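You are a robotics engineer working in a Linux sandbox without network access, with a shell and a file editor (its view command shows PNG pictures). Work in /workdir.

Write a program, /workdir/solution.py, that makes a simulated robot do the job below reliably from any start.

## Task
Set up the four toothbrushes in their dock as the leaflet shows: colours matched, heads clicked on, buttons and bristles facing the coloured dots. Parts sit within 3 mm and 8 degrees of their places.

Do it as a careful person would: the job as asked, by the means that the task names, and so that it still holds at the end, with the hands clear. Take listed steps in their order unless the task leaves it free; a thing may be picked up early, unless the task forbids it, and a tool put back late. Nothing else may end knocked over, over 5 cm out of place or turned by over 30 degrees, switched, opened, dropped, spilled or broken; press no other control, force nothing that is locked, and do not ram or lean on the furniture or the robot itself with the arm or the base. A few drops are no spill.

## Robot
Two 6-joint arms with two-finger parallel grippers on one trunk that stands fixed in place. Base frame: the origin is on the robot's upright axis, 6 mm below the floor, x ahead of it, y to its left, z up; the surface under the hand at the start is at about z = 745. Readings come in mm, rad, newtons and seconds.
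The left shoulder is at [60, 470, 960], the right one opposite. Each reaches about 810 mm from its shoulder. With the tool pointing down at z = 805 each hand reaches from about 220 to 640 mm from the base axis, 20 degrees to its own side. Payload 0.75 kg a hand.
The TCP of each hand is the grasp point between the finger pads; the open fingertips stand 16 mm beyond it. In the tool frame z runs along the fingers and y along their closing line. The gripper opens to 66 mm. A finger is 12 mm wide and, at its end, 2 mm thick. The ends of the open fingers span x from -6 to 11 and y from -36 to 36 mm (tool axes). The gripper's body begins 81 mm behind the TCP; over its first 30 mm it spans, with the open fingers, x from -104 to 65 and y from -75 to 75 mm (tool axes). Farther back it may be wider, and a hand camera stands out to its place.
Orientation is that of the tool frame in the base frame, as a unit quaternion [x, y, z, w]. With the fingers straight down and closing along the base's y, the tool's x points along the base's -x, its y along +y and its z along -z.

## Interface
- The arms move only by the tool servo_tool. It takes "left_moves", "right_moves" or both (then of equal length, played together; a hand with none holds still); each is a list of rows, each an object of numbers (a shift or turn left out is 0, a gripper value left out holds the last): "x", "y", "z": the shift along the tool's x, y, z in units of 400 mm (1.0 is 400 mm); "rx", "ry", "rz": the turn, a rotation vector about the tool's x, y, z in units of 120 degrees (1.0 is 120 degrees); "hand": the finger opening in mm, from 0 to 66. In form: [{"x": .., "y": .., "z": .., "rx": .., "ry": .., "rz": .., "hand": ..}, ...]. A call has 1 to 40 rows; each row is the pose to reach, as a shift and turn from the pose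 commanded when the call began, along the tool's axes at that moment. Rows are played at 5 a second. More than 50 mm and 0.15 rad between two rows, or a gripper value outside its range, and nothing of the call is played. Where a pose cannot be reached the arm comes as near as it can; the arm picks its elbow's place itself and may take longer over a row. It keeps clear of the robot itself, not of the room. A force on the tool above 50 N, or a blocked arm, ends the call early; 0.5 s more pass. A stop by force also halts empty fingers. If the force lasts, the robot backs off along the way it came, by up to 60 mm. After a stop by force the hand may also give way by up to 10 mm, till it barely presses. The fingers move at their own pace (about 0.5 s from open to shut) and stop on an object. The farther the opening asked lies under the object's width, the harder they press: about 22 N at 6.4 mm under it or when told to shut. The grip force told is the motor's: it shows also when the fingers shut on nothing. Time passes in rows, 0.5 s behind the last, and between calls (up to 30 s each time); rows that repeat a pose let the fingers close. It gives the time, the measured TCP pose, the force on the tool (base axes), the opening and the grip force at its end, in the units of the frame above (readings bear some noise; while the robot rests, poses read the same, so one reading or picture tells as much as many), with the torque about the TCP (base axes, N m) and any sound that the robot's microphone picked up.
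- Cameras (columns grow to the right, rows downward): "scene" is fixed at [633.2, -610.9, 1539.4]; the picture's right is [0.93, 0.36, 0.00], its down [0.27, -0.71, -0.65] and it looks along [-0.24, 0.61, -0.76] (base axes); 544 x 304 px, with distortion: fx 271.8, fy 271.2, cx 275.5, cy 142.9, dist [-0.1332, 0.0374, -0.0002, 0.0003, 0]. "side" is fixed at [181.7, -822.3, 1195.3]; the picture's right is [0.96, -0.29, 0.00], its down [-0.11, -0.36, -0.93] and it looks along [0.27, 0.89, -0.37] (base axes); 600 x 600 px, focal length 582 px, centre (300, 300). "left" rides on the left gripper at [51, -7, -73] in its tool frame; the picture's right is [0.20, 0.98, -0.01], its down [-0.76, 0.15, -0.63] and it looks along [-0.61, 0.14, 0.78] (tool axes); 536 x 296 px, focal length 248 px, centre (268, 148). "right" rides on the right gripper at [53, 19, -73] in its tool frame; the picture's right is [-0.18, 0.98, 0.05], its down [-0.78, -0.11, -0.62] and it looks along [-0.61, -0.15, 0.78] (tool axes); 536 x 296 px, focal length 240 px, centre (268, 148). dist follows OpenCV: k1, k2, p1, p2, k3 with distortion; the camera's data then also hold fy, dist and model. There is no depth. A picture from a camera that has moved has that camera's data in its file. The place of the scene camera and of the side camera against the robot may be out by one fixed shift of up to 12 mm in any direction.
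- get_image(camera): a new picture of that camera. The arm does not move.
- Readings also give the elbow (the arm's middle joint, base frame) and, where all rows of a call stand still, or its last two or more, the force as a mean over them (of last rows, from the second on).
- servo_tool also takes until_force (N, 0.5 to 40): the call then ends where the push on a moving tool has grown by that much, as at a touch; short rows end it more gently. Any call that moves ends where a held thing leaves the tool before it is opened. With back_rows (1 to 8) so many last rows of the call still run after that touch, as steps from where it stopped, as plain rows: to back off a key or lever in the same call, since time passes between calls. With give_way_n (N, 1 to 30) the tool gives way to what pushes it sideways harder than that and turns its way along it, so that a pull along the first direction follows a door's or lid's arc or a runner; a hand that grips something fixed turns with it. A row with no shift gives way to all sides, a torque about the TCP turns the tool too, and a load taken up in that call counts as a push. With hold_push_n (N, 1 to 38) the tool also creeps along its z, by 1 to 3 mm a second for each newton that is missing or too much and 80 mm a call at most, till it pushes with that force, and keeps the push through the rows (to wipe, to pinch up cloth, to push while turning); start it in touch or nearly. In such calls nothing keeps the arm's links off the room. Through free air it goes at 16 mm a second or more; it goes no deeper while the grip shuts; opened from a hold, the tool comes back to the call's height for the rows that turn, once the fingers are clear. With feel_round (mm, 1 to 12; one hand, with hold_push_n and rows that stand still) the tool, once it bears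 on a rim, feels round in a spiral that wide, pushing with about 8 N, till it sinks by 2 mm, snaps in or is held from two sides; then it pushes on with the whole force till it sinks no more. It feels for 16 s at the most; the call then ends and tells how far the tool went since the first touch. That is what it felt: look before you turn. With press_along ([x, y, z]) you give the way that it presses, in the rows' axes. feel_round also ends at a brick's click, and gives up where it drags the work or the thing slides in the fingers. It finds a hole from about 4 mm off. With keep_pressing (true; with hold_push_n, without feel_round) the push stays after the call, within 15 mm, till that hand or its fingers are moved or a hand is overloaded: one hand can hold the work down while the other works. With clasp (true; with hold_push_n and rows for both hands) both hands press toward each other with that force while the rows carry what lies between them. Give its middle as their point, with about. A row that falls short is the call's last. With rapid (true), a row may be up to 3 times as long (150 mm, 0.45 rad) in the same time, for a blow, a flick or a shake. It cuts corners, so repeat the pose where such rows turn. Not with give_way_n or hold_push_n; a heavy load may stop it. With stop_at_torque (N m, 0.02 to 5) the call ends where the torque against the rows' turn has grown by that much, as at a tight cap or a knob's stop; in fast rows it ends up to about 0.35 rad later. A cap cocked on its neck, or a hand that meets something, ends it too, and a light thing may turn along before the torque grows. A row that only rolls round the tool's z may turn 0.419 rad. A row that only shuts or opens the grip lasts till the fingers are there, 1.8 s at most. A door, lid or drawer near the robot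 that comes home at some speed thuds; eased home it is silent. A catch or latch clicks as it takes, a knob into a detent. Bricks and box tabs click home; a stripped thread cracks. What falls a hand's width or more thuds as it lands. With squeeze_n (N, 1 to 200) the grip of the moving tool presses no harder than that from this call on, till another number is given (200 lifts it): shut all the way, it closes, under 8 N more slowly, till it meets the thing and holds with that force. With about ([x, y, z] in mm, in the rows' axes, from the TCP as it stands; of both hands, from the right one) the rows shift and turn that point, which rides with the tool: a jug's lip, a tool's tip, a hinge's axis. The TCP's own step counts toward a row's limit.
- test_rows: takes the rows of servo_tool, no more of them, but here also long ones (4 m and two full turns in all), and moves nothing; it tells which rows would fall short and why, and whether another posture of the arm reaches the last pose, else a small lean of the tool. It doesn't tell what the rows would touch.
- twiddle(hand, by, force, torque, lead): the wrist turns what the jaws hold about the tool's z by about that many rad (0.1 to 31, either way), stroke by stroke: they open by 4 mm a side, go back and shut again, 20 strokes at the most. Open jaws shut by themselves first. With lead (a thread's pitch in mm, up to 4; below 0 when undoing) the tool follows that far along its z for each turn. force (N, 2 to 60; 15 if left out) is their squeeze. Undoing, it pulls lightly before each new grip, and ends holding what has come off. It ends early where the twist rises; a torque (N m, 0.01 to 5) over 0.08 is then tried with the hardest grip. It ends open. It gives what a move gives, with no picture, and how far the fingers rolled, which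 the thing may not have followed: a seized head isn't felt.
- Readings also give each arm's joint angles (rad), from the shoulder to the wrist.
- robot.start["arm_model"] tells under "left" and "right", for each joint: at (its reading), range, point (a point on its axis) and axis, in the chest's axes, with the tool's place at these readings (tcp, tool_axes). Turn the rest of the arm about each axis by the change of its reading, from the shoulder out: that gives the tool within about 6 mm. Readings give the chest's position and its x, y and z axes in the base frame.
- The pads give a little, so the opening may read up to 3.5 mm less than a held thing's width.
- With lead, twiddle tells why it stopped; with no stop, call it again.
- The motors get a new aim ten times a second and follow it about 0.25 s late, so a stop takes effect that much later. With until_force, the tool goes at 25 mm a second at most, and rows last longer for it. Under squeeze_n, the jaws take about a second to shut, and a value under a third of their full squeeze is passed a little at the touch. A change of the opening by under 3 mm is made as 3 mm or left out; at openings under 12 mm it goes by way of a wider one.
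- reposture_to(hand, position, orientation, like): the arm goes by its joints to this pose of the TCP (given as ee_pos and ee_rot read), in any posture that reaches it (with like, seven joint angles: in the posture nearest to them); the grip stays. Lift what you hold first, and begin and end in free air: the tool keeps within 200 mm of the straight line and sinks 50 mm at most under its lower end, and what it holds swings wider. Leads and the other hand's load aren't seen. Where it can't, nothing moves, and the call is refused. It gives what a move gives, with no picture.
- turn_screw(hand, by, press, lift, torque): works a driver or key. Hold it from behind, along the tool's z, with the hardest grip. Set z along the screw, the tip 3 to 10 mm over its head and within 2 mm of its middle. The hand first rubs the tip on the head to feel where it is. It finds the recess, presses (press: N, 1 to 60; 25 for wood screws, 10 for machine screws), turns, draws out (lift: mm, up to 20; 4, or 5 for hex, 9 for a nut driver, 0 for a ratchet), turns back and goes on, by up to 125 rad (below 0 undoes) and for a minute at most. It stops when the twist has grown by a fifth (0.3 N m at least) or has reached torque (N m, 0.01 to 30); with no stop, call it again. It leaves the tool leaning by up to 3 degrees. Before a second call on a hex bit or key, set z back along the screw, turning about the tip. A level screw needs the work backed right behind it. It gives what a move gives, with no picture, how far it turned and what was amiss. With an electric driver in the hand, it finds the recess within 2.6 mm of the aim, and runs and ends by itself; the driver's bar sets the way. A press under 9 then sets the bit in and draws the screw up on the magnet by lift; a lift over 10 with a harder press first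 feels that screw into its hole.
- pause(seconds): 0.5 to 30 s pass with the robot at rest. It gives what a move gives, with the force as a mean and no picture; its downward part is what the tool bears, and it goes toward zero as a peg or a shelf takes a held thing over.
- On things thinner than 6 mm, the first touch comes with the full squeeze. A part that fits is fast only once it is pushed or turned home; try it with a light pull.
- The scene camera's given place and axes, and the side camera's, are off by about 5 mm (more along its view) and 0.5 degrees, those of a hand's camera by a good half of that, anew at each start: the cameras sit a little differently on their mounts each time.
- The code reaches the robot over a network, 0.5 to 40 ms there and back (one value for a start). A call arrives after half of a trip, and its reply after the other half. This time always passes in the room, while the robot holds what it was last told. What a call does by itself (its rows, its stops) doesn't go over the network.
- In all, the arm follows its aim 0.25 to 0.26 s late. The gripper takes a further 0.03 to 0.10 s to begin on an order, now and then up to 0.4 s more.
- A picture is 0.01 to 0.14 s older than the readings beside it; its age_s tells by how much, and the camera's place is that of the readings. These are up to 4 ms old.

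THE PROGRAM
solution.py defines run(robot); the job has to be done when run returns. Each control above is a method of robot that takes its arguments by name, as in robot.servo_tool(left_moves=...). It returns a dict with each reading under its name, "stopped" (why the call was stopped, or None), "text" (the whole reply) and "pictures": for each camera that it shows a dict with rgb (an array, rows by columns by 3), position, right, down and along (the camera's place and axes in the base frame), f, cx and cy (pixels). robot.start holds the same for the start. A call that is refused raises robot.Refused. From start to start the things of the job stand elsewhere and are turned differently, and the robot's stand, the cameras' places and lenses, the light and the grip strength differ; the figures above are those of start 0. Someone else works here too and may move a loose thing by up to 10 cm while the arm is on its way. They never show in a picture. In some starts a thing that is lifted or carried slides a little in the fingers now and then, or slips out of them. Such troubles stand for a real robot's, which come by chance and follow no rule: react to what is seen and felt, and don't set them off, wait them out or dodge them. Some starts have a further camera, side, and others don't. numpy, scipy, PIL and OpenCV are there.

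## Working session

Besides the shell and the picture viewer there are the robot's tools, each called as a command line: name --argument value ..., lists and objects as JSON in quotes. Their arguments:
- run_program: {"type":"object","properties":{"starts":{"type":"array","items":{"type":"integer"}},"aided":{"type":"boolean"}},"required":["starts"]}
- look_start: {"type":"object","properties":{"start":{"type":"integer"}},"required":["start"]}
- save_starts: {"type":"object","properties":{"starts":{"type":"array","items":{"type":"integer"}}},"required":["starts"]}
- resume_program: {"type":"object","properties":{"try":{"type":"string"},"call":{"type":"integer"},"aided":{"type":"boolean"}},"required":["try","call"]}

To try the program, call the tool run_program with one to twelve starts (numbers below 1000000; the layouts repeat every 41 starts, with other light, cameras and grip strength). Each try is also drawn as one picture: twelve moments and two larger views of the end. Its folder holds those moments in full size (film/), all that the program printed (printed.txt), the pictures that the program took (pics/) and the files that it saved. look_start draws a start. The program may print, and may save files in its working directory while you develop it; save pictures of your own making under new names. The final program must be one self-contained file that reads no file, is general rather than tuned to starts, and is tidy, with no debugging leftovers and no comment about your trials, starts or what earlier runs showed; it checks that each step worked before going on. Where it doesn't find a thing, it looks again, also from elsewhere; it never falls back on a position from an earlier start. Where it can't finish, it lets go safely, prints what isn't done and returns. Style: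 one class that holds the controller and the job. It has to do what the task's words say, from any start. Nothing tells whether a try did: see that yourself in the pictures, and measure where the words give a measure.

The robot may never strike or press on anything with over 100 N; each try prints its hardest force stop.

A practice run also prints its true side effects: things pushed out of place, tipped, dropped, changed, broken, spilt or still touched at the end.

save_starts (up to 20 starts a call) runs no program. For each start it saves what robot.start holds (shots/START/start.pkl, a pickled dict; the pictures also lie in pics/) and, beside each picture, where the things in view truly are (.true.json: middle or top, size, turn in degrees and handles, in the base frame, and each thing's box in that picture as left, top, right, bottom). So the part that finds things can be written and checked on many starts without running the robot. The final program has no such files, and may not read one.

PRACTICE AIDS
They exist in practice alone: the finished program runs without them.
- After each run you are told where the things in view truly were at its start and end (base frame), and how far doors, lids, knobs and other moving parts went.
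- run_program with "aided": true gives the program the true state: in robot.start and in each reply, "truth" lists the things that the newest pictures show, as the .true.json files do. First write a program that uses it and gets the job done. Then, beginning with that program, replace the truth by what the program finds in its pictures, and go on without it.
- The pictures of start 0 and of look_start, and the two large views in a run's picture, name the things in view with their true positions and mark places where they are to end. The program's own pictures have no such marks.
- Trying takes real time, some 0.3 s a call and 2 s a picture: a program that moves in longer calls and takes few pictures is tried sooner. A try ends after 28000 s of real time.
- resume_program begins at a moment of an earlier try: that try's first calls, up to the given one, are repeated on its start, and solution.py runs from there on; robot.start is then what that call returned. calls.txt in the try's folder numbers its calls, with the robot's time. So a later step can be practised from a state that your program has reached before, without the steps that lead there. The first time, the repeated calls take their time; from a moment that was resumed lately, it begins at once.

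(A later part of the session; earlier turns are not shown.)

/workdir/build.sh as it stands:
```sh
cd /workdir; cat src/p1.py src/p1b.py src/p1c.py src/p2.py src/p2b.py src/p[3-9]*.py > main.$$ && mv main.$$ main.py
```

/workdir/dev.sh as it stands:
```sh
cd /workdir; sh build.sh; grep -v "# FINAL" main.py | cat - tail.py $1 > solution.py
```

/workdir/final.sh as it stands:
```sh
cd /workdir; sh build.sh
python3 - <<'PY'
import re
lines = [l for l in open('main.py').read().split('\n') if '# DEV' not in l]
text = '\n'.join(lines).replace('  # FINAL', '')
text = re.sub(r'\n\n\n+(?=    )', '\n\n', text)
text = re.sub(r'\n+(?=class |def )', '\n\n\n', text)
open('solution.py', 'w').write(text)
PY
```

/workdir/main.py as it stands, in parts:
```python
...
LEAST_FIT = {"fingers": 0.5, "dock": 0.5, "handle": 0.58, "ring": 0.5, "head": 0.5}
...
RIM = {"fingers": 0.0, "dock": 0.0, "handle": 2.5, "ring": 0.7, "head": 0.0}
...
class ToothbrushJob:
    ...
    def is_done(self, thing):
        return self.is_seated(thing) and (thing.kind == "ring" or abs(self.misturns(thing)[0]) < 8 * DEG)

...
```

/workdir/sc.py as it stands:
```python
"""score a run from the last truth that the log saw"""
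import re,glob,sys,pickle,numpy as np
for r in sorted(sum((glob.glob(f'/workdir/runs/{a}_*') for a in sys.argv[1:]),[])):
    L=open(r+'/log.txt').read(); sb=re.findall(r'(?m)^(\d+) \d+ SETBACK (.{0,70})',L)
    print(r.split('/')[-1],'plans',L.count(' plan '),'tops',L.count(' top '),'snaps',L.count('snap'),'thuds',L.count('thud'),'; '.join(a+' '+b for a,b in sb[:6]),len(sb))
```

```bash
cd /workdir
sh dev.sh && python3 -c "import solution"
```

```text
(no output)
```

run_program --starts '[3575,1489,3977,7162,6988,857,7069,7925,1503,4521,6513,4025]' --aided true

```text
start 3575: the program ran to its end; ended at 1566 s after 738 calls; force stops 0; side effects: none; picture: runs/032_start3575/film.png
truly, at the start (base frame, mm): toothbrush dock middle [563.0, 85.0, 748.0], turned -31.0 degrees; pink toothbrush handle middle [584.0, 319.0, 806.0], turned -42.0 degrees; pink marker ring middle [395.0, -55.0, 738.0], turned -116.0 degrees; blue toothbrush handle middle [377.0, 457.0, 806.0], turned -150.0 degrees; blue marker ring middle [455.0, -312.0, 738.0], turned -160.0 degrees; green toothbrush handle middle [481.0, 458.0, 806.0], turned -91.0 degrees; green marker ring middle [435.0, -224.0, 738.0], turned -96.0 degrees; purple toothbrush handle middle [466.0, 326.0, 806.0], turned -125.0 degrees; purple marker ring middle [402.0, 122.0, 738.0], turned -112.0 degrees; brush head middle [571.0, -126.0, 776.0], turned -117.0 degrees; brush head middle [566.0, -183.0, 776.0], turned -86.0 degrees; brush head middle [571.0, -272.0, 776.0], turned -117.0 degrees; brush head middle [550.0, -291.0, 776.0], turned -74.0 degrees
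truly, at the end (base frame, mm): toothbrush dock middle [563.0, 85.0, 748.0], turned -31.0 degrees; pink toothbrush handle middle [487.0, 139.0, 816.0], turned -30.0 degrees; pink marker ring middle [486.0, 139.0, 865.0], turned 180.0 degrees; blue toothbrush handle middle [540.0, 106.0, 816.0], turned -33.0 degrees; blue marker ring middle [540.0, 106.0, 865.0], turned 154.0 degrees; green toothbrush handle middle [593.0, 76.0, 816.0], turned -30.0 degrees; green marker ring middle [593.0, 76.0, 865.0], turned 7.0 degrees; purple toothbrush handle middle [647.0, 44.0, 816.0], turned -36.0 degrees; purple marker ring middle [647.0, 45.0, 865.0], turned -173.0 degrees; brush head middle [486.0, 137.0, 904.0], turned -32.0 degrees; brush head middle [539.0, 104.0, 904.0], turned -29.0 degrees; brush head middle [592.0, 75.0, 904.0], turned -33.0 degrees; brush head middle [645.0, 43.0, 905.0], turned -34.0 degrees
All four toothbrushes are set up.
calls 738 pics 168 cpu 112

start 1489: the program ran to its end; ended at 1507 s after 705 calls; force stops 0; side effects: none; picture: runs/032_start1489/film.png
truly, at the start (base frame, mm): toothbrush dock middle [490.0, -41.0, 750.0], turned 36.0 degrees; pink toothbrush handle middle [340.0, 208.0, 810.0], turned -100.0 degrees; pink marker ring middle [337.0, -470.0, 739.0], turned -71.0 degrees; blue toothbrush handle middle [296.0, 79.0, 810.0], turned -166.0 degrees; blue marker ring middle [263.0, -424.0, 739.0], turned 109.0 degrees; green toothbrush handle middle [558.0, 194.0, 810.0], turned -110.0 degrees; green marker ring middle [546.0, -232.0, 739.0], turned 14.0 degrees; purple toothbrush handle middle [430.0, 247.0, 810.0], turned -82.0 degrees; purple marker ring middle [310.0, -312.0, 739.0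], turned -110.0 degrees; brush head middle [455.0, -162.0, 779.0], turned -87.0 degrees; brush head middle [457.0, -216.0, 779.0], turned -92.0 degrees; brush head middle [436.0, -276.0, 779.0], turned -97.0 degrees; brush head middle [451.0, -318.0, 779.0], turned -99.0 degrees; brush head holder middle [450.0, -246.0, 746.0], turned -95.0 degrees; leaflet middle [749.0, -226.0, 863.0], turned -104.0 degrees
truly, at the end (base frame, mm): toothbrush dock middle [490.0, -41.0, 750.0], turned 36.0 degrees; pink toothbrush handle middle [408.0, -92.0, 821.0], turned 38.0 degrees; pink marker ring middle [409.0, -92.0, 872.0], turned -131.0 degrees; blue toothbrush handle middle [459.0, -53.0, 821.0], turned 34.0 degrees; blue marker ring middle [460.0, -53.0, 872.0], turned 86.0 degrees; green toothbrush handle middle [513.0, -15.0, 821.0], turned 39.0 degrees; green marker ring middle [512.0, -16.0, 872.0], turned -47.0 degrees; purple toothbrush handle middle [563.0, 23.0, 821.0], turned 36.0 degrees; purple marker ring middle [562.0, 23.0, 872.0], turned 175.0 degrees; brush head middle [410.0, -94.0, 913.0], turned 38.0 degrees; brush head middle [461.0, -55.0, 913.0], turned 36.0 degrees; brush head middle [514.0, -17.0, 913.0], turned 37.0 degrees; brush head middle [564.0, 21.0, 913.0], turned 36.0 degrees; brush head holder middle [450.0, -246.0, 746.0], turned -95.0 degrees
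All four toothbrushes are set up.
calls 705 pics 165 cpu 119

start 3977: the program ran to its end; ended at 1488 s after 691 calls; force stops 0; side effects: none; picture: runs/032_start3977/film.png
truly, at the start (base frame, mm): toothbrush dock middle [499.0, 143.0, 761.0], turned -20.0 degrees; pink toothbrush handle middle [555.0, 292.0, 827.0], turned -79.0 degrees; pink marker ring middle [490.0, -42.0, 750.0], turned 126.0 degrees; blue toothbrush handle middle [569.0, 390.0, 827.0], turned -140.0 degrees; blue marker ring middle [448.0, 16.0, 750.0], turned 141.0 degrees; green toothbrush handle middle [686.0, 254.0, 827.0], turned -40.0 degrees; green marker ring middle [342.0, -147.0, 750.0], turned 136.0 degrees; purple toothbrush handle middle [426.0, 387.0, 827.0], turned -93.0 degrees; purple marker ring middle [304.0, -65.0, 750.0], turned -51.0 degrees; brush head middle [464.0, -173.0, 793.0], turned -123.0 degrees; brush head middle [476.0, -211.0, 793.0], turned -116.0 degrees; brush head middle [470.0, -267.0, 793.0], turned -95.0 degrees; brush head middle [443.0, -317.0, 793.0], turned -86.0 degrees; brush head holder middle [458.0, -258.0, 758.0], turned -105.0 degrees; leaflet middle [667.0, -269.0, 876.0], turned -96.0 degrees
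truly, at the end (base frame, mm): toothbrush dock middle [499.0, 143.0, 761.0], turned -20.0 degrees; pink toothbrush handle middle [404.0, 187.0, 839.0], turned -21.0 degrees; pink marker ring middle [404.0, 187.0, 894.0], turned 22.0 degrees; blue toothbrush handle middle [469.0, 163.0, 839.0], turned -19.0 degrees; blue marker ring middle [469.0, 163.0, 894.0], turned -85.0 degrees; green toothbrush handle middle [535.0, 138.0, 839.0], turned -21.0 degrees; green marker ring middle [535.0, 139.0, 894.0], turned 106.0 degrees; purple toothbrush handle middle [601.0, 114.0, 839.0], turned -21.0 degrees; purple marker ring middle [601.0, 114.0, 894.0], turned 8.0 degrees; brush head middle [600.0, 112.0, 939.0], turned -22.0 degrees; brush head middle [468.0, 160.0, 939.0], turned -19.0 degrees; brush head middle [403.0, 184.0, 939.0], turned -20.0 degrees; brush head middle [535.0, 136.0, 939.0], turned -18.0 degrees; brush head holder middle [458.0, -258.0, 758.0], turned -105.0 degrees
All four toothbrushes are set up.
calls 691 pics 162 cpu 116

start 7162: the program ran to its end; ended at 1373 s after 637 calls; force stops 0; side effects: none; picture: runs/032_start7162/film.png
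truly, at the start (base frame, mm): toothbrush dock middle [426.0, 0.0, 756.0], turned -31.0 degrees; pink toothbrush handle middle [436.0, 268.0, 816.0], turned -91.0 degrees; pink marker ring middle [266.0, -190.0, 746.0], turned 133.0 degrees; blue toothbrush handle middle [511.0, 248.0, 816.0], turned -126.0 degrees; blue marker ring middle [570.0, -175.0, 746.0], turned 84.0 degrees; green toothbrush handle middle [553.0, 343.0, 816.0], turned -23.0 degrees; green marker ring middle [566.0, -409.0, 746.0], turned 76.0 degrees; purple toothbrush handle middle [299.0, 182.0, 816.0], turned -75.0 degrees; purple marker ring middle [508.0, -209.0, 746.0], turned 125.0 degrees; brush head middle [409.0, -114.0, 786.0], turned -83.0 degrees; brush head middle [425.0, -164.0, 786.0], turned -71.0 degrees; brush head middle [419.0, -214.0, 786.0], turned -97.0 degrees; brush head middle [440.0, -274.0, 786.0], turned -89.0 degrees; brush head holder middle [421.0, -212.0, 755.0], turned -79.0 degrees; leaflet middle [759.0, -190.0, 878.0], turned -95.0 degrees
truly, at the end (base frame, mm): toothbrush dock middle [426.0, 0.0, 756.0], turned -30.0 degrees; pink toothbrush handle middle [346.0, 56.0, 827.0], turned -30.0 degrees; pink marker ring middle [347.0, 56.0, 878.0], turned 56.0 degrees; blue toothbrush handle middle [402.0, 23.0, 827.0], turned -31.0 degrees; blue marker ring middle [401.0, 22.0, 878.0], turned 71.0 degrees; green toothbrush handle middle [458.0, -9.0, 827.0], turned -28.0 degrees; green marker ring middle [458.0, -9.0, 878.0], turned 72.0 degrees; purple toothbrush handle middle [513.0, -42.0, 827.0], turned -31.0 degrees; purple marker ring middle [513.0, -41.0, 878.0], turned 94.0 degrees; brush head middle [512.0, -43.0, 918.0], turned -30.0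 degrees; brush head middle [345.0, 54.0, 918.0], turned -31.0 degrees; brush head middle [401.0, 21.0, 918.0], turned -31.0 degrees; brush head middle [457.0, -11.0, 918.0], turned -30.0 degrees; brush head holder middle [420.0, -214.0, 755.0], turned -79.0 degrees
All four toothbrushes are set up.
calls 637 pics 157 cpu 116

start 6988: the program ran to its end; ended at 1422 s after 668 calls; force stops 0; side effects: none; picture: runs/032_start6988/film.png
truly, at the start (base frame, mm): toothbrush dock middle [561.0, 72.0, 757.0], turned -20.0 degrees; pink toothbrush handle middle [571.0, 272.0, 816.0], turned -72.0 degrees; pink marker ring middle [347.0, -303.0, 747.0], turned -15.0 degrees; blue toothbrush handle middle [411.0, 255.0, 816.0], turned -146.0 degrees; blue marker ring middle [380.0, -190.0, 747.0], turned 51.0 degrees; green toothbrush handle middle [639.0, 340.0, 816.0], turned -107.0 degrees; green marker ring middle [328.0, 104.0, 747.0], turned 63.0 degrees; purple toothbrush handle middle [366.0, 169.0, 816.0], turned -132.0 degrees; purple marker ring middle [336.0, 31.0, 747.0], turned -137.0 degrees; brush head middle [469.0, -150.0, 787.0], turned -89.0 degrees; brush head middle [477.0, -185.0, 787.0], turned -89.0 degrees; brush head middle [497.0, -248.0, 787.0], turned -68.0 degrees; brush head middle [526.0, -259.0, 787.0], turned -76.0 degrees; brush head holder middle [497.0, -194.0, 756.0], turned -74.0 degrees; leaflet middle [737.0, -360.0, 879.0], turned -96.0 degrees
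truly, at the end (base frame, mm): toothbrush dock middle [561.0, 72.0, 757.0], turned -20.0 degrees; pink toothbrush handle middle [475.0, 111.0, 827.0], turned -21.0 degrees; pink marker ring middle [475.0, 112.0, 877.0], turned -90.0 degrees; blue toothbrush handle middle [533.0, 90.0, 827.0], turned -19.0 degrees; blue marker ring middle [534.0, 90.0, 877.0], turned 132.0 degrees; green toothbrush handle middle [594.0, 69.0, 827.0], turned -22.0 degrees; purple toothbrush handle middle [652.0, 49.0, 827.0], turned -18.0 degrees; purple marker ring middle [652.0, 48.0, 877.0], turned -53.0 degrees; brush head middle [593.0, 67.0, 917.0], turned -21.0 degrees; brush head middle [533.0, 88.0, 917.0], turned -19.0 degrees; brush head middle [475.0, 109.0, 917.0], turned -20.0 degrees; brush head middle [652.0, 47.0, 917.0], turned -17.0 degrees
All four toothbrushes are set up.
calls 668 pics 157 cpu 103

start 857: the program ran to its end; ended at 1865 s after 852 calls; force stops 0; side effects: none; picture: runs/032_start857/film.png
truly, at the start (base frame, mm): toothbrush dock middle [577.0, 154.0, 746.0], turned 9.0 degrees; pink toothbrush handle middle [395.0, 284.0, 807.0], turned -14.0 degrees; pink marker ring middle [375.0, 57.0, 735.0], turned -127.0 degrees; blue toothbrush handle middle [253.0, 345.0, 807.0], turned -157.0 degrees; blue marker ring middle [548.0, 24.0, 735.0], turned 49.0 degrees; green toothbrush handle middle [519.0, 400.0, 807.0], turned -64.0 degrees; green marker ring middle [449.0, -20.0, 735.0], turned -117.0 degrees; purple toothbrush handle middle [594.0, 302.0, 807.0], turned -135.0 degrees; purple marker ring middle [524.0, -420.0, 735.0], turned 25.0 degrees; brush head middle [517.0, -63.0, 776.0], turned -111.0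 degrees; brush head middle [499.0, -118.0, 776.0], turned -106.0 degrees; brush head middle [474.0, -162.0, 776.0], turned -102.0 degrees; brush head middle [437.0, -231.0, 776.0], turned -122.0 degrees; brush head holder middle [476.0, -147.0, 744.0], turned -118.0 degrees
truly, at the end (base frame, mm): toothbrush dock middle [577.0, 155.0, 746.0], turned 9.0 degrees; pink toothbrush handle middle [480.0, 148.0, 818.0], turned 9.0 degrees; pink marker ring middle [480.0, 147.0, 869.0], turned 97.0 degrees; blue toothbrush handle middle [545.0, 158.0, 818.0], turned 12.0 degrees; blue marker ring middle [545.0, 158.0, 869.0], turned 78.0 degrees; green toothbrush handle middle [609.0, 168.0, 818.0], turned 8.0 degrees; green marker ring middle [609.0, 168.0, 869.0], turned -97.0 degrees; purple toothbrush handle middle [673.0, 178.0, 818.0], turned 9.0 degrees; purple marker ring middle [672.0, 177.0, 869.0], turned 96.0 degrees; brush head middle [545.0, 156.0, 910.0], turned 9.0 degrees; brush head middle [480.0, 145.0, 910.0], turned 9.0 degrees; brush head middle [609.0, 166.0, 910.0], turned 10.0 degrees; brush head middle [673.0, 175.0, 910.0], turned 6.0 degrees
All four toothbrushes are set up.
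calls 852 pics 199 cpu 126

start 7069: the program ran to its end; ended at 1987 s after 942 calls; force stops 0; side effects: none; picture: runs/032_start7069/film.png
truly, at the start (base frame, mm): toothbrush dock middle [503.0, -6.0, 758.0], turned -44.0 degrees; pink toothbrush handle middle [602.0, 191.0, 817.0], turned -40.0 degrees; pink marker ring middle [311.0, -131.0, 748.0], turned 151.0 degrees; blue toothbrush handle middle [474.0, 467.0, 817.0], turned -130.0 degrees; blue marker ring middle [385.0, -198.0, 748.0], turned 17.0 degrees; green toothbrush handle middle [361.0, 324.0, 817.0], turned -57.0 degrees; green marker ring middle [438.0, -168.0, 748.0], turned -130.0 degrees; purple toothbrush handle middle [452.0, 398.0, 817.0], turned -94.0 degrees; purple marker ring middle [320.0, -71.0, 748.0], turned 46.0 degrees; brush head middle [533.0, -177.0, 787.0], turned -96.0 degrees; brush head middle [552.0, -226.0, 787.0], turned -78.0 degrees; brush head middle [582.0, -265.0, 787.0], turned -71.0 degrees; brush head middle [591.0, -313.0, 787.0], turned -50.0 degrees; brush head holder middle [563.0, -260.0, 756.0], turned -66.0 degrees
truly, at the end (base frame, mm): toothbrush dock middle [503.0, -7.0, 758.0], turned -44.0 degrees; pink toothbrush handle middle [442.0, 64.0, 827.0], turned -43.0 degrees; pink marker ring middle [442.0, 64.0, 876.0], turned 93.0 degrees; blue toothbrush handle middle [487.0, 20.0, 827.0], turned -43.0 degrees; blue marker ring middle [487.0, 20.0, 876.0], turned -31.0 degrees; green toothbrush handle middle [531.0, -22.0, 827.0], turned -45.0 degrees; green marker ring middle [530.0, -22.0, 876.0], turned -171.0 degrees; purple toothbrush handle middle [575.0, -66.0, 827.0], turned -44.0 degrees; purple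 marker ring middle [575.0, -65.0, 876.0], turned -6.0 degrees; brush head middle [529.0, -24.0, 915.0], turned -45.0 degrees; brush head middle [486.0, 19.0, 915.0], turned -42.0 degrees; brush head middle [440.0, 63.0, 915.0], turned -43.0 degrees; brush head middle [574.0, -67.0, 915.0], turned -46.0 degrees
All four toothbrushes are set up.
calls 942 pics 230 cpu 168

start 7925: the program ran to its end; ended at 1636 s after 757 calls; force stops 0; side effects: none; picture: runs/032_start7925/film.png
truly, at the start (base frame, mm): toothbrush dock middle [481.0, 64.0, 762.0], turned 53.0 degrees; pink toothbrush handle middle [595.0, 288.0, 829.0], turned -86.0 degrees; pink marker ring middle [564.0, -399.0, 751.0], turned -121.0 degrees; blue toothbrush handle middle [469.0, 210.0, 829.0], turned -175.0 degrees; blue marker ring middle [647.0, -249.0, 751.0], turned 57.0 degrees; green toothbrush handle middle [405.0, 307.0, 829.0], turned -68.0 degrees; green marker ring middle [328.0, -143.0, 751.0], turned -76.0 degrees; purple toothbrush handle middle [408.0, 380.0, 829.0], turned -126.0 degrees; purple marker ring middle [339.0, -250.0, 751.0], turned -105.0 degrees; brush head middle [399.0, -189.0, 794.0], turned -53.0 degrees; brush head middle [432.0, -215.0, 794.0], turned -61.0 degrees; brush head middle [442.0, -284.0, 794.0], turned -75.0 degrees; brush head middle [483.0, -316.0, 794.0], turned -89.0 degrees; brush head holder middle [447.0, -261.0, 758.0], turned -65.0 degrees; leaflet middle [778.0, -166.0, 881.0], turned -94.0 degrees
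truly, at the end (base frame, mm): toothbrush dock middle [481.0, 64.0, 762.0], turned 53.0 degrees; pink toothbrush handle middle [410.0, -17.0, 841.0], turned 54.0 degrees; pink marker ring middle [410.0, -18.0, 898.0], turned -160.0 degrees; blue toothbrush handle middle [453.0, 41.0, 841.0], turned 56.0 degrees; blue marker ring middle [452.0, 41.0, 898.0], turned 90.0 degrees; green toothbrush handle middle [497.0, 98.0, 841.0], turned 55.0 degrees; green marker ring middle [497.0, 98.0, 898.0], turned -17.0 degrees; purple toothbrush handle middle [539.0, 156.0, 841.0], turned 57.0 degrees; purple marker ring middle [539.0, 155.0, 898.0], turned 161.0 degrees; brush head middle [455.0, 39.0, 943.0], turned 54.0 degrees; brush head middle [412.0, -19.0, 943.0], turned 53.0 degrees; brush head middle [499.0, 97.0, 943.0], turned 53.0 degrees; brush head middle [541.0, 154.0, 943.0], turned 53.0 degrees; brush head holder middle [447.0, -261.0, 758.0], turned -65.0 degrees
All four toothbrushes are set up.
calls 757 pics 179 cpu 136

start 1503: the program ran to its end; ended at 1554 s after 722 calls; force stops 0; side effects: none; picture: runs/032_start1503/film.png
truly, at the start (base frame, mm): toothbrush dock middle [485.0, -192.0, 764.0], turned 1.0 degrees; pink toothbrush handle middle [562.0, 122.0, 822.0], turned -50.0 degrees; pink marker ring middle [671.0, -267.0, 753.0], turned -114.0 degrees; blue toothbrush handle middle [689.0, 204.0, 822.0], turned -118.0 degrees; blue marker ring middle [420.0, -533.0, 753.0], turned -87.0 degrees; green toothbrush handle middle [499.0, 61.0, 822.0], turned -133.0 degrees; green marker ring middle [322.0, 31.0, 753.0], turned 32.0 degrees; purple toothbrush handle middle [622.0, 119.0, 822.0], turned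 -137.0 degrees; purple marker ring middle [543.0, -45.0, 753.0], turned 160.0 degrees; brush head middle [421.0, -302.0, 792.0], turned -99.0 degrees; brush head middle [419.0, -345.0, 792.0], turned -96.0 degrees; brush head middle [416.0, -410.0, 792.0], turned -111.0 degrees; brush head middle [377.0, -448.0, 792.0], turned -105.0 degrees; brush head holder middle [414.0, -385.0, 761.0], turned -105.0 degrees
truly, at the end (base frame, mm): toothbrush dock middle [485.0, -192.0, 764.0], turned 1.0 degrees; pink toothbrush handle middle [393.0, -185.0, 832.0], turned 2.0 degrees; pink marker ring middle [392.0, -185.0, 882.0], turned -126.0 degrees; blue toothbrush handle middle [455.0, -184.0, 832.0], turned 0.0 degrees; blue marker ring middle [454.0, -183.0, 882.0], turned 95.0 degrees; green toothbrush handle middle [517.0, -184.0, 832.0], turned 3.0 degrees; green marker ring middle [518.0, -184.0, 882.0], turned -15.0 degrees; purple toothbrush handle middle [579.0, -184.0, 832.0], turned 0.0 degrees; purple marker ring middle [579.0, -183.0, 882.0], turned -177.0 degrees; brush head middle [455.0, -186.0, 921.0], turned 1.0 degrees; brush head middle [392.0, -187.0, 921.0], turned 0.0 degrees; brush head middle [517.0, -186.0, 921.0], turned 2.0 degrees; brush head middle [579.0, -186.0, 921.0], turned 1.0 degrees; brush head holder middle [414.0, -385.0, 761.0], turned -105.0 degrees
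All four toothbrushes are set up.
calls 722 pics 171 cpu 120

start 4521: the program ran to its end; ended at 1435 s after 662 calls; force stops 0; side effects: none; picture: runs/032_start4521/film.png
truly, at the start (base frame, mm): toothbrush dock middle [536.0, 50.0, 750.0], turned 21.0 degrees; pink toothbrush handle middle [430.0, 220.0, 816.0], turned -69.0 degrees; pink marker ring middle [483.0, -198.0, 738.0], turned 118.0 degrees; blue toothbrush handle middle [465.0, 379.0, 816.0], turned -120.0 degrees; blue marker ring middle [547.0, -191.0, 738.0], turned -8.0 degrees; green toothbrush handle middle [571.0, 163.0, 816.0], turned -69.0 degrees; green marker ring middle [356.0, -63.0, 738.0], turned 36.0 degrees; purple toothbrush handle middle [304.0, 110.0, 816.0], turned -78.0 degrees; purple marker ring middle [283.0, -132.0, 738.0], turned -17.0 degrees; brush head middle [564.0, -251.0, 782.0], turned -84.0 degrees; brush head middle [587.0, -289.0, 782.0], turned -51.0 degrees; brush head middle [589.0, -340.0, 782.0], turned -78.0 degrees; brush head middle [617.0, -413.0, 782.0], turned -115.0 degrees; brush head holder middle [586.0, -337.0, 746.0], turned -73.0 degrees; leaflet middle [788.0, -270.0, 867.0], turned -80.0 degrees
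truly, at the end (base frame, mm): toothbrush dock middle [536.0, 50.0, 750.0], turned 21.0 degrees; pink toothbrush handle middle [434.0, 20.0, 828.0], turned 22.0 degrees; pink marker ring middle [434.0, 20.0, 884.0], turned -177.0 degrees; blue toothbrush handle middle [500.0, 45.0, 828.0], turned 23.0 degrees; blue marker ring middle [501.0, 45.0, 884.0], turned 72.0 degrees; green toothbrush handle middle [565.0, 71.0, 828.0], turned 21.0 degrees; green marker ring middle [565.0, 71.0, 884.0], turned 22.0 degrees; purple toothbrush handle middle [632.0, 96.0, 828.0], turned 21.0 degrees; purple marker ring middle [632.0, 96.0, 884.0], turned 34.0 degrees; brush head middle [566.0, 69.0, 929.0], turned 21.0 degrees; brush head middle [501.0, 43.0, 929.0], turned 22.0 degrees; brush head middle [435.0, 18.0, 929.0], turned 22.0 degrees; brush head middle [633.0, 94.0, 929.0], turned 23.0 degrees
All four toothbrushes are set up.
calls 662 pics 158 cpu 116

start 6513: the program ran to its end; ended at 1612 s after 712 calls; force stops 0; side effects: none; picture: runs/032_start6513/film.png
truly, at the start (base frame, mm): toothbrush dock middle [503.0, 77.0, 751.0], turned 34.0 degrees; pink toothbrush handle middle [475.0, 252.0, 817.0], turned -52.0 degrees; pink marker ring middle [363.0, -60.0, 740.0], turned 143.0 degrees; blue toothbrush handle middle [580.0, 249.0, 817.0], turned -163.0 degrees; blue marker ring middle [571.0, -31.0, 740.0], turned 43.0 degrees; green toothbrush handle middle [545.0, 512.0, 817.0], turned -67.0 degrees; green marker ring middle [316.0, -105.0, 740.0], turned -15.0 degrees; purple toothbrush handle middle [308.0, 296.0, 817.0], turned -117.0 degrees; purple marker ring middle [603.0, -90.0, 740.0], turned 75.0 degrees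; brush head middle [462.0, -84.0, 783.0], turned -104.0 degrees; brush head middle [454.0, -122.0, 783.0], turned -80.0 degrees; brush head middle [458.0, -177.0, 783.0], turned -84.0 degrees; brush head middle [478.0, -244.0, 783.0], turned -71.0 degrees; brush head holder middle [473.0, -167.0, 747.0], turned -93.0 degrees
truly, at the end (base frame, mm): toothbrush dock middle [502.0, 78.0, 751.0], turned 34.0 degrees; pink toothbrush handle middle [411.0, 26.0, 828.0], turned 35.0 degrees; pink marker ring middle [411.0, 26.0, 884.0], turned 160.0 degrees; blue toothbrush handle middle [469.0, 66.0, 828.0], turned 36.0 degrees; blue marker ring middle [469.0, 65.0, 884.0], turned 55.0 degrees; green toothbrush handle middle [527.0, 104.0, 828.0], turned 31.0 degrees; green marker ring middle [527.0, 105.0, 884.0], turned -25.0 degrees; purple toothbrush handle middle [585.0, 143.0, 828.0], turned 32.0 degrees; purple marker ring middle [585.0, 143.0, 884.0], turned -79.0 degrees; brush head middle [412.0, 24.0, 928.0], turned 33.0 degrees; brush head middle [470.0, 64.0, 928.0], turned 34.0 degrees; brush head middle [528.0, 102.0, 928.0], turned 34.0 degrees; brush head middle [586.0, 141.0, 928.0], turned 34.0 degrees
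All four toothbrushes are set up.
calls 712 pics 172 cpu 138

start 4025: the program ran to its end; ended at 1454 s after 651 calls; force stops 0; side effects: none; picture: runs/032_start4025/film.png
truly, at the start (base frame, mm): toothbrush dock middle [426.0, 53.0, 762.0], turned -25.0 degrees; pink toothbrush handle middle [314.0, 379.0, 825.0], turned -80.0 degrees; pink marker ring middle [592.0, -76.0, 751.0], turned -177.0 degrees; blue toothbrush handle middle [502.0, 404.0, 825.0], turned 171.0 degrees; blue marker ring middle [333.0, -246.0, 751.0], turned -114.0 degrees; green toothbrush handle middle [503.0, 243.0, 825.0], turned -57.0 degrees; green marker ring middle [313.0, -393.0, 751.0], turned 143.0 degrees; purple toothbrush handle middle [642.0, 230.0, 825.0], turned -142.0 degrees; purple marker ring middle [258.0, -200.0, 751.0], turned 66.0 degrees; brush head middle [432.0, -97.0, 792.0], turned -101.0 degrees; brush head middle [436.0, -127.0, 792.0], turned -114.0 degrees; brush head middle [428.0, -180.0, 792.0], turned -103.0 degrees; brush head middle [415.0, -245.0, 792.0], turned -126.0 degrees; brush head holder middle [435.0, -175.0, 758.0], turned -96.0 degrees
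truly, at the end (base frame, mm): toothbrush dock middle [426.0, 53.0, 762.0], turned -25.0 degrees; pink toothbrush handle middle [338.0, 104.0, 836.0], turned -24.0 degrees; pink marker ring middle [338.0, 104.0, 889.0], turned -158.0 degrees; blue toothbrush handle middle [399.0, 74.0, 836.0], turned -22.0 degrees; blue marker ring middle [399.0, 74.0, 889.0], turned 18.0 degrees; green toothbrush handle middle [460.0, 45.0, 836.0], turned -23.0 degrees; green marker ring middle [461.0, 46.0, 889.0], turned -80.0 degrees; purple toothbrush handle middle [520.0, 18.0, 836.0], turned -25.0 degrees; purple marker ring middle [520.0, 18.0, 889.0], turned -59.0 degrees; brush head middle [398.0, 72.0, 932.0], turned -25.0 degrees; brush head middle [337.0, 101.0, 932.0], turned -25.0 degrees; brush head middle [459.0, 43.0, 931.0], turned -24.0 degrees; brush head middle [520.0, 16.0, 931.0], turned -23.0 degrees
All four toothbrushes are set up.
calls 651 pics 157 cpu 117
```

```bash
cd /workdir && python3 sc.py 032; tail -n 8 runs/032_start6988/log.txt; sh final.sh && python3 lint.py; wc solution.py
```

```text
032_start1489 plans 18 tops 0 snaps 4 thuds 0  0
032_start1503 plans 19 tops 0 snaps 4 thuds 0  0
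032_start3575 plans 19 tops 0 snaps 4 thuds 0 573 the head has turned in the fingers 1
032_start3977 plans 18 tops 0 snaps 4 thuds 0  0
032_start4025 plans 17 tops 0 snaps 4 thuds 0  0
032_start4521 plans 17 tops 0 snaps 4 thuds 0  0
032_start6513 plans 19 tops 0 snaps 4 thuds 0  0
032_start6988 plans 17 tops 0 snaps 4 thuds 0  0
032_start7069 plans 20 tops 0 snaps 4 thuds 1 66 something is in the way of the left hand; 80 something is in the way of the left hand; 159 the left arm was stopped (stopped in row 7 (left hand): the held thing; 253 something is in the way of the left hand; 276 something is in the way of the left hand; 299 something is in the way of the left hand 9
032_start7162 plans 16 tops 0 snaps 4 thuds 0  0
032_start7925 plans 20 tops 0 snaps 4 thuds 0  0
032_start857 plans 21 tops 0 snaps 4 thuds 0 671 the head has turned in the fingers; 681 the head has turned in the fingers 2
658 1387 travel left 2 3 [56.5,99.0] 0
660 1397 travel right 1 1 [99.0,60.3] 0
663 1408 looked r blue handle 0.92/0.85/146F; head 0.93/0.86/106 | dock:[4.1,0.7,0.4]y1t0/0 blue handle:[4.4,0.2,0.8]y-1t0/0 blue ring:[3.6,0.8,-0.3]t0/0 head:[3.8,0.6,-0.5]y0t0/0
663 1408 travel right 1 1 [48.0,45.6] 0
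665 1410 looked r green handle 0.94/0.85/149F; head 0.94/0.91/114 | dock:[4.1,0.7,0.3]y1t0/0 green handle:[4.1,0.3,0.9]y-1t0/0 green ring:[4.0,1.1,-0.1]t0/0 head:[4.5,0.7,-0.5]y0t0/0
665 1410 travel right 1 1 [45.2,43.8] 0
667 1414 looked r purple handle 0.92/0.74/146F; head 0.96/0.91/123 | dock:[4.1,0.7,0.4]y1t0/0 purple handle:[4.2,0.2,0.8]y-2t0/0 purple ring:[4.6,1.9,-0.3]t0/0 head:[3.7,0.5,-0.5]y-0t0/0
667 1414 travel right 1 1 [44.0,99.0] 0
once ['__init__']
fields never read set()
undefined set()
self attrs undefined set()
  1951  12982 107279 solution.py
```

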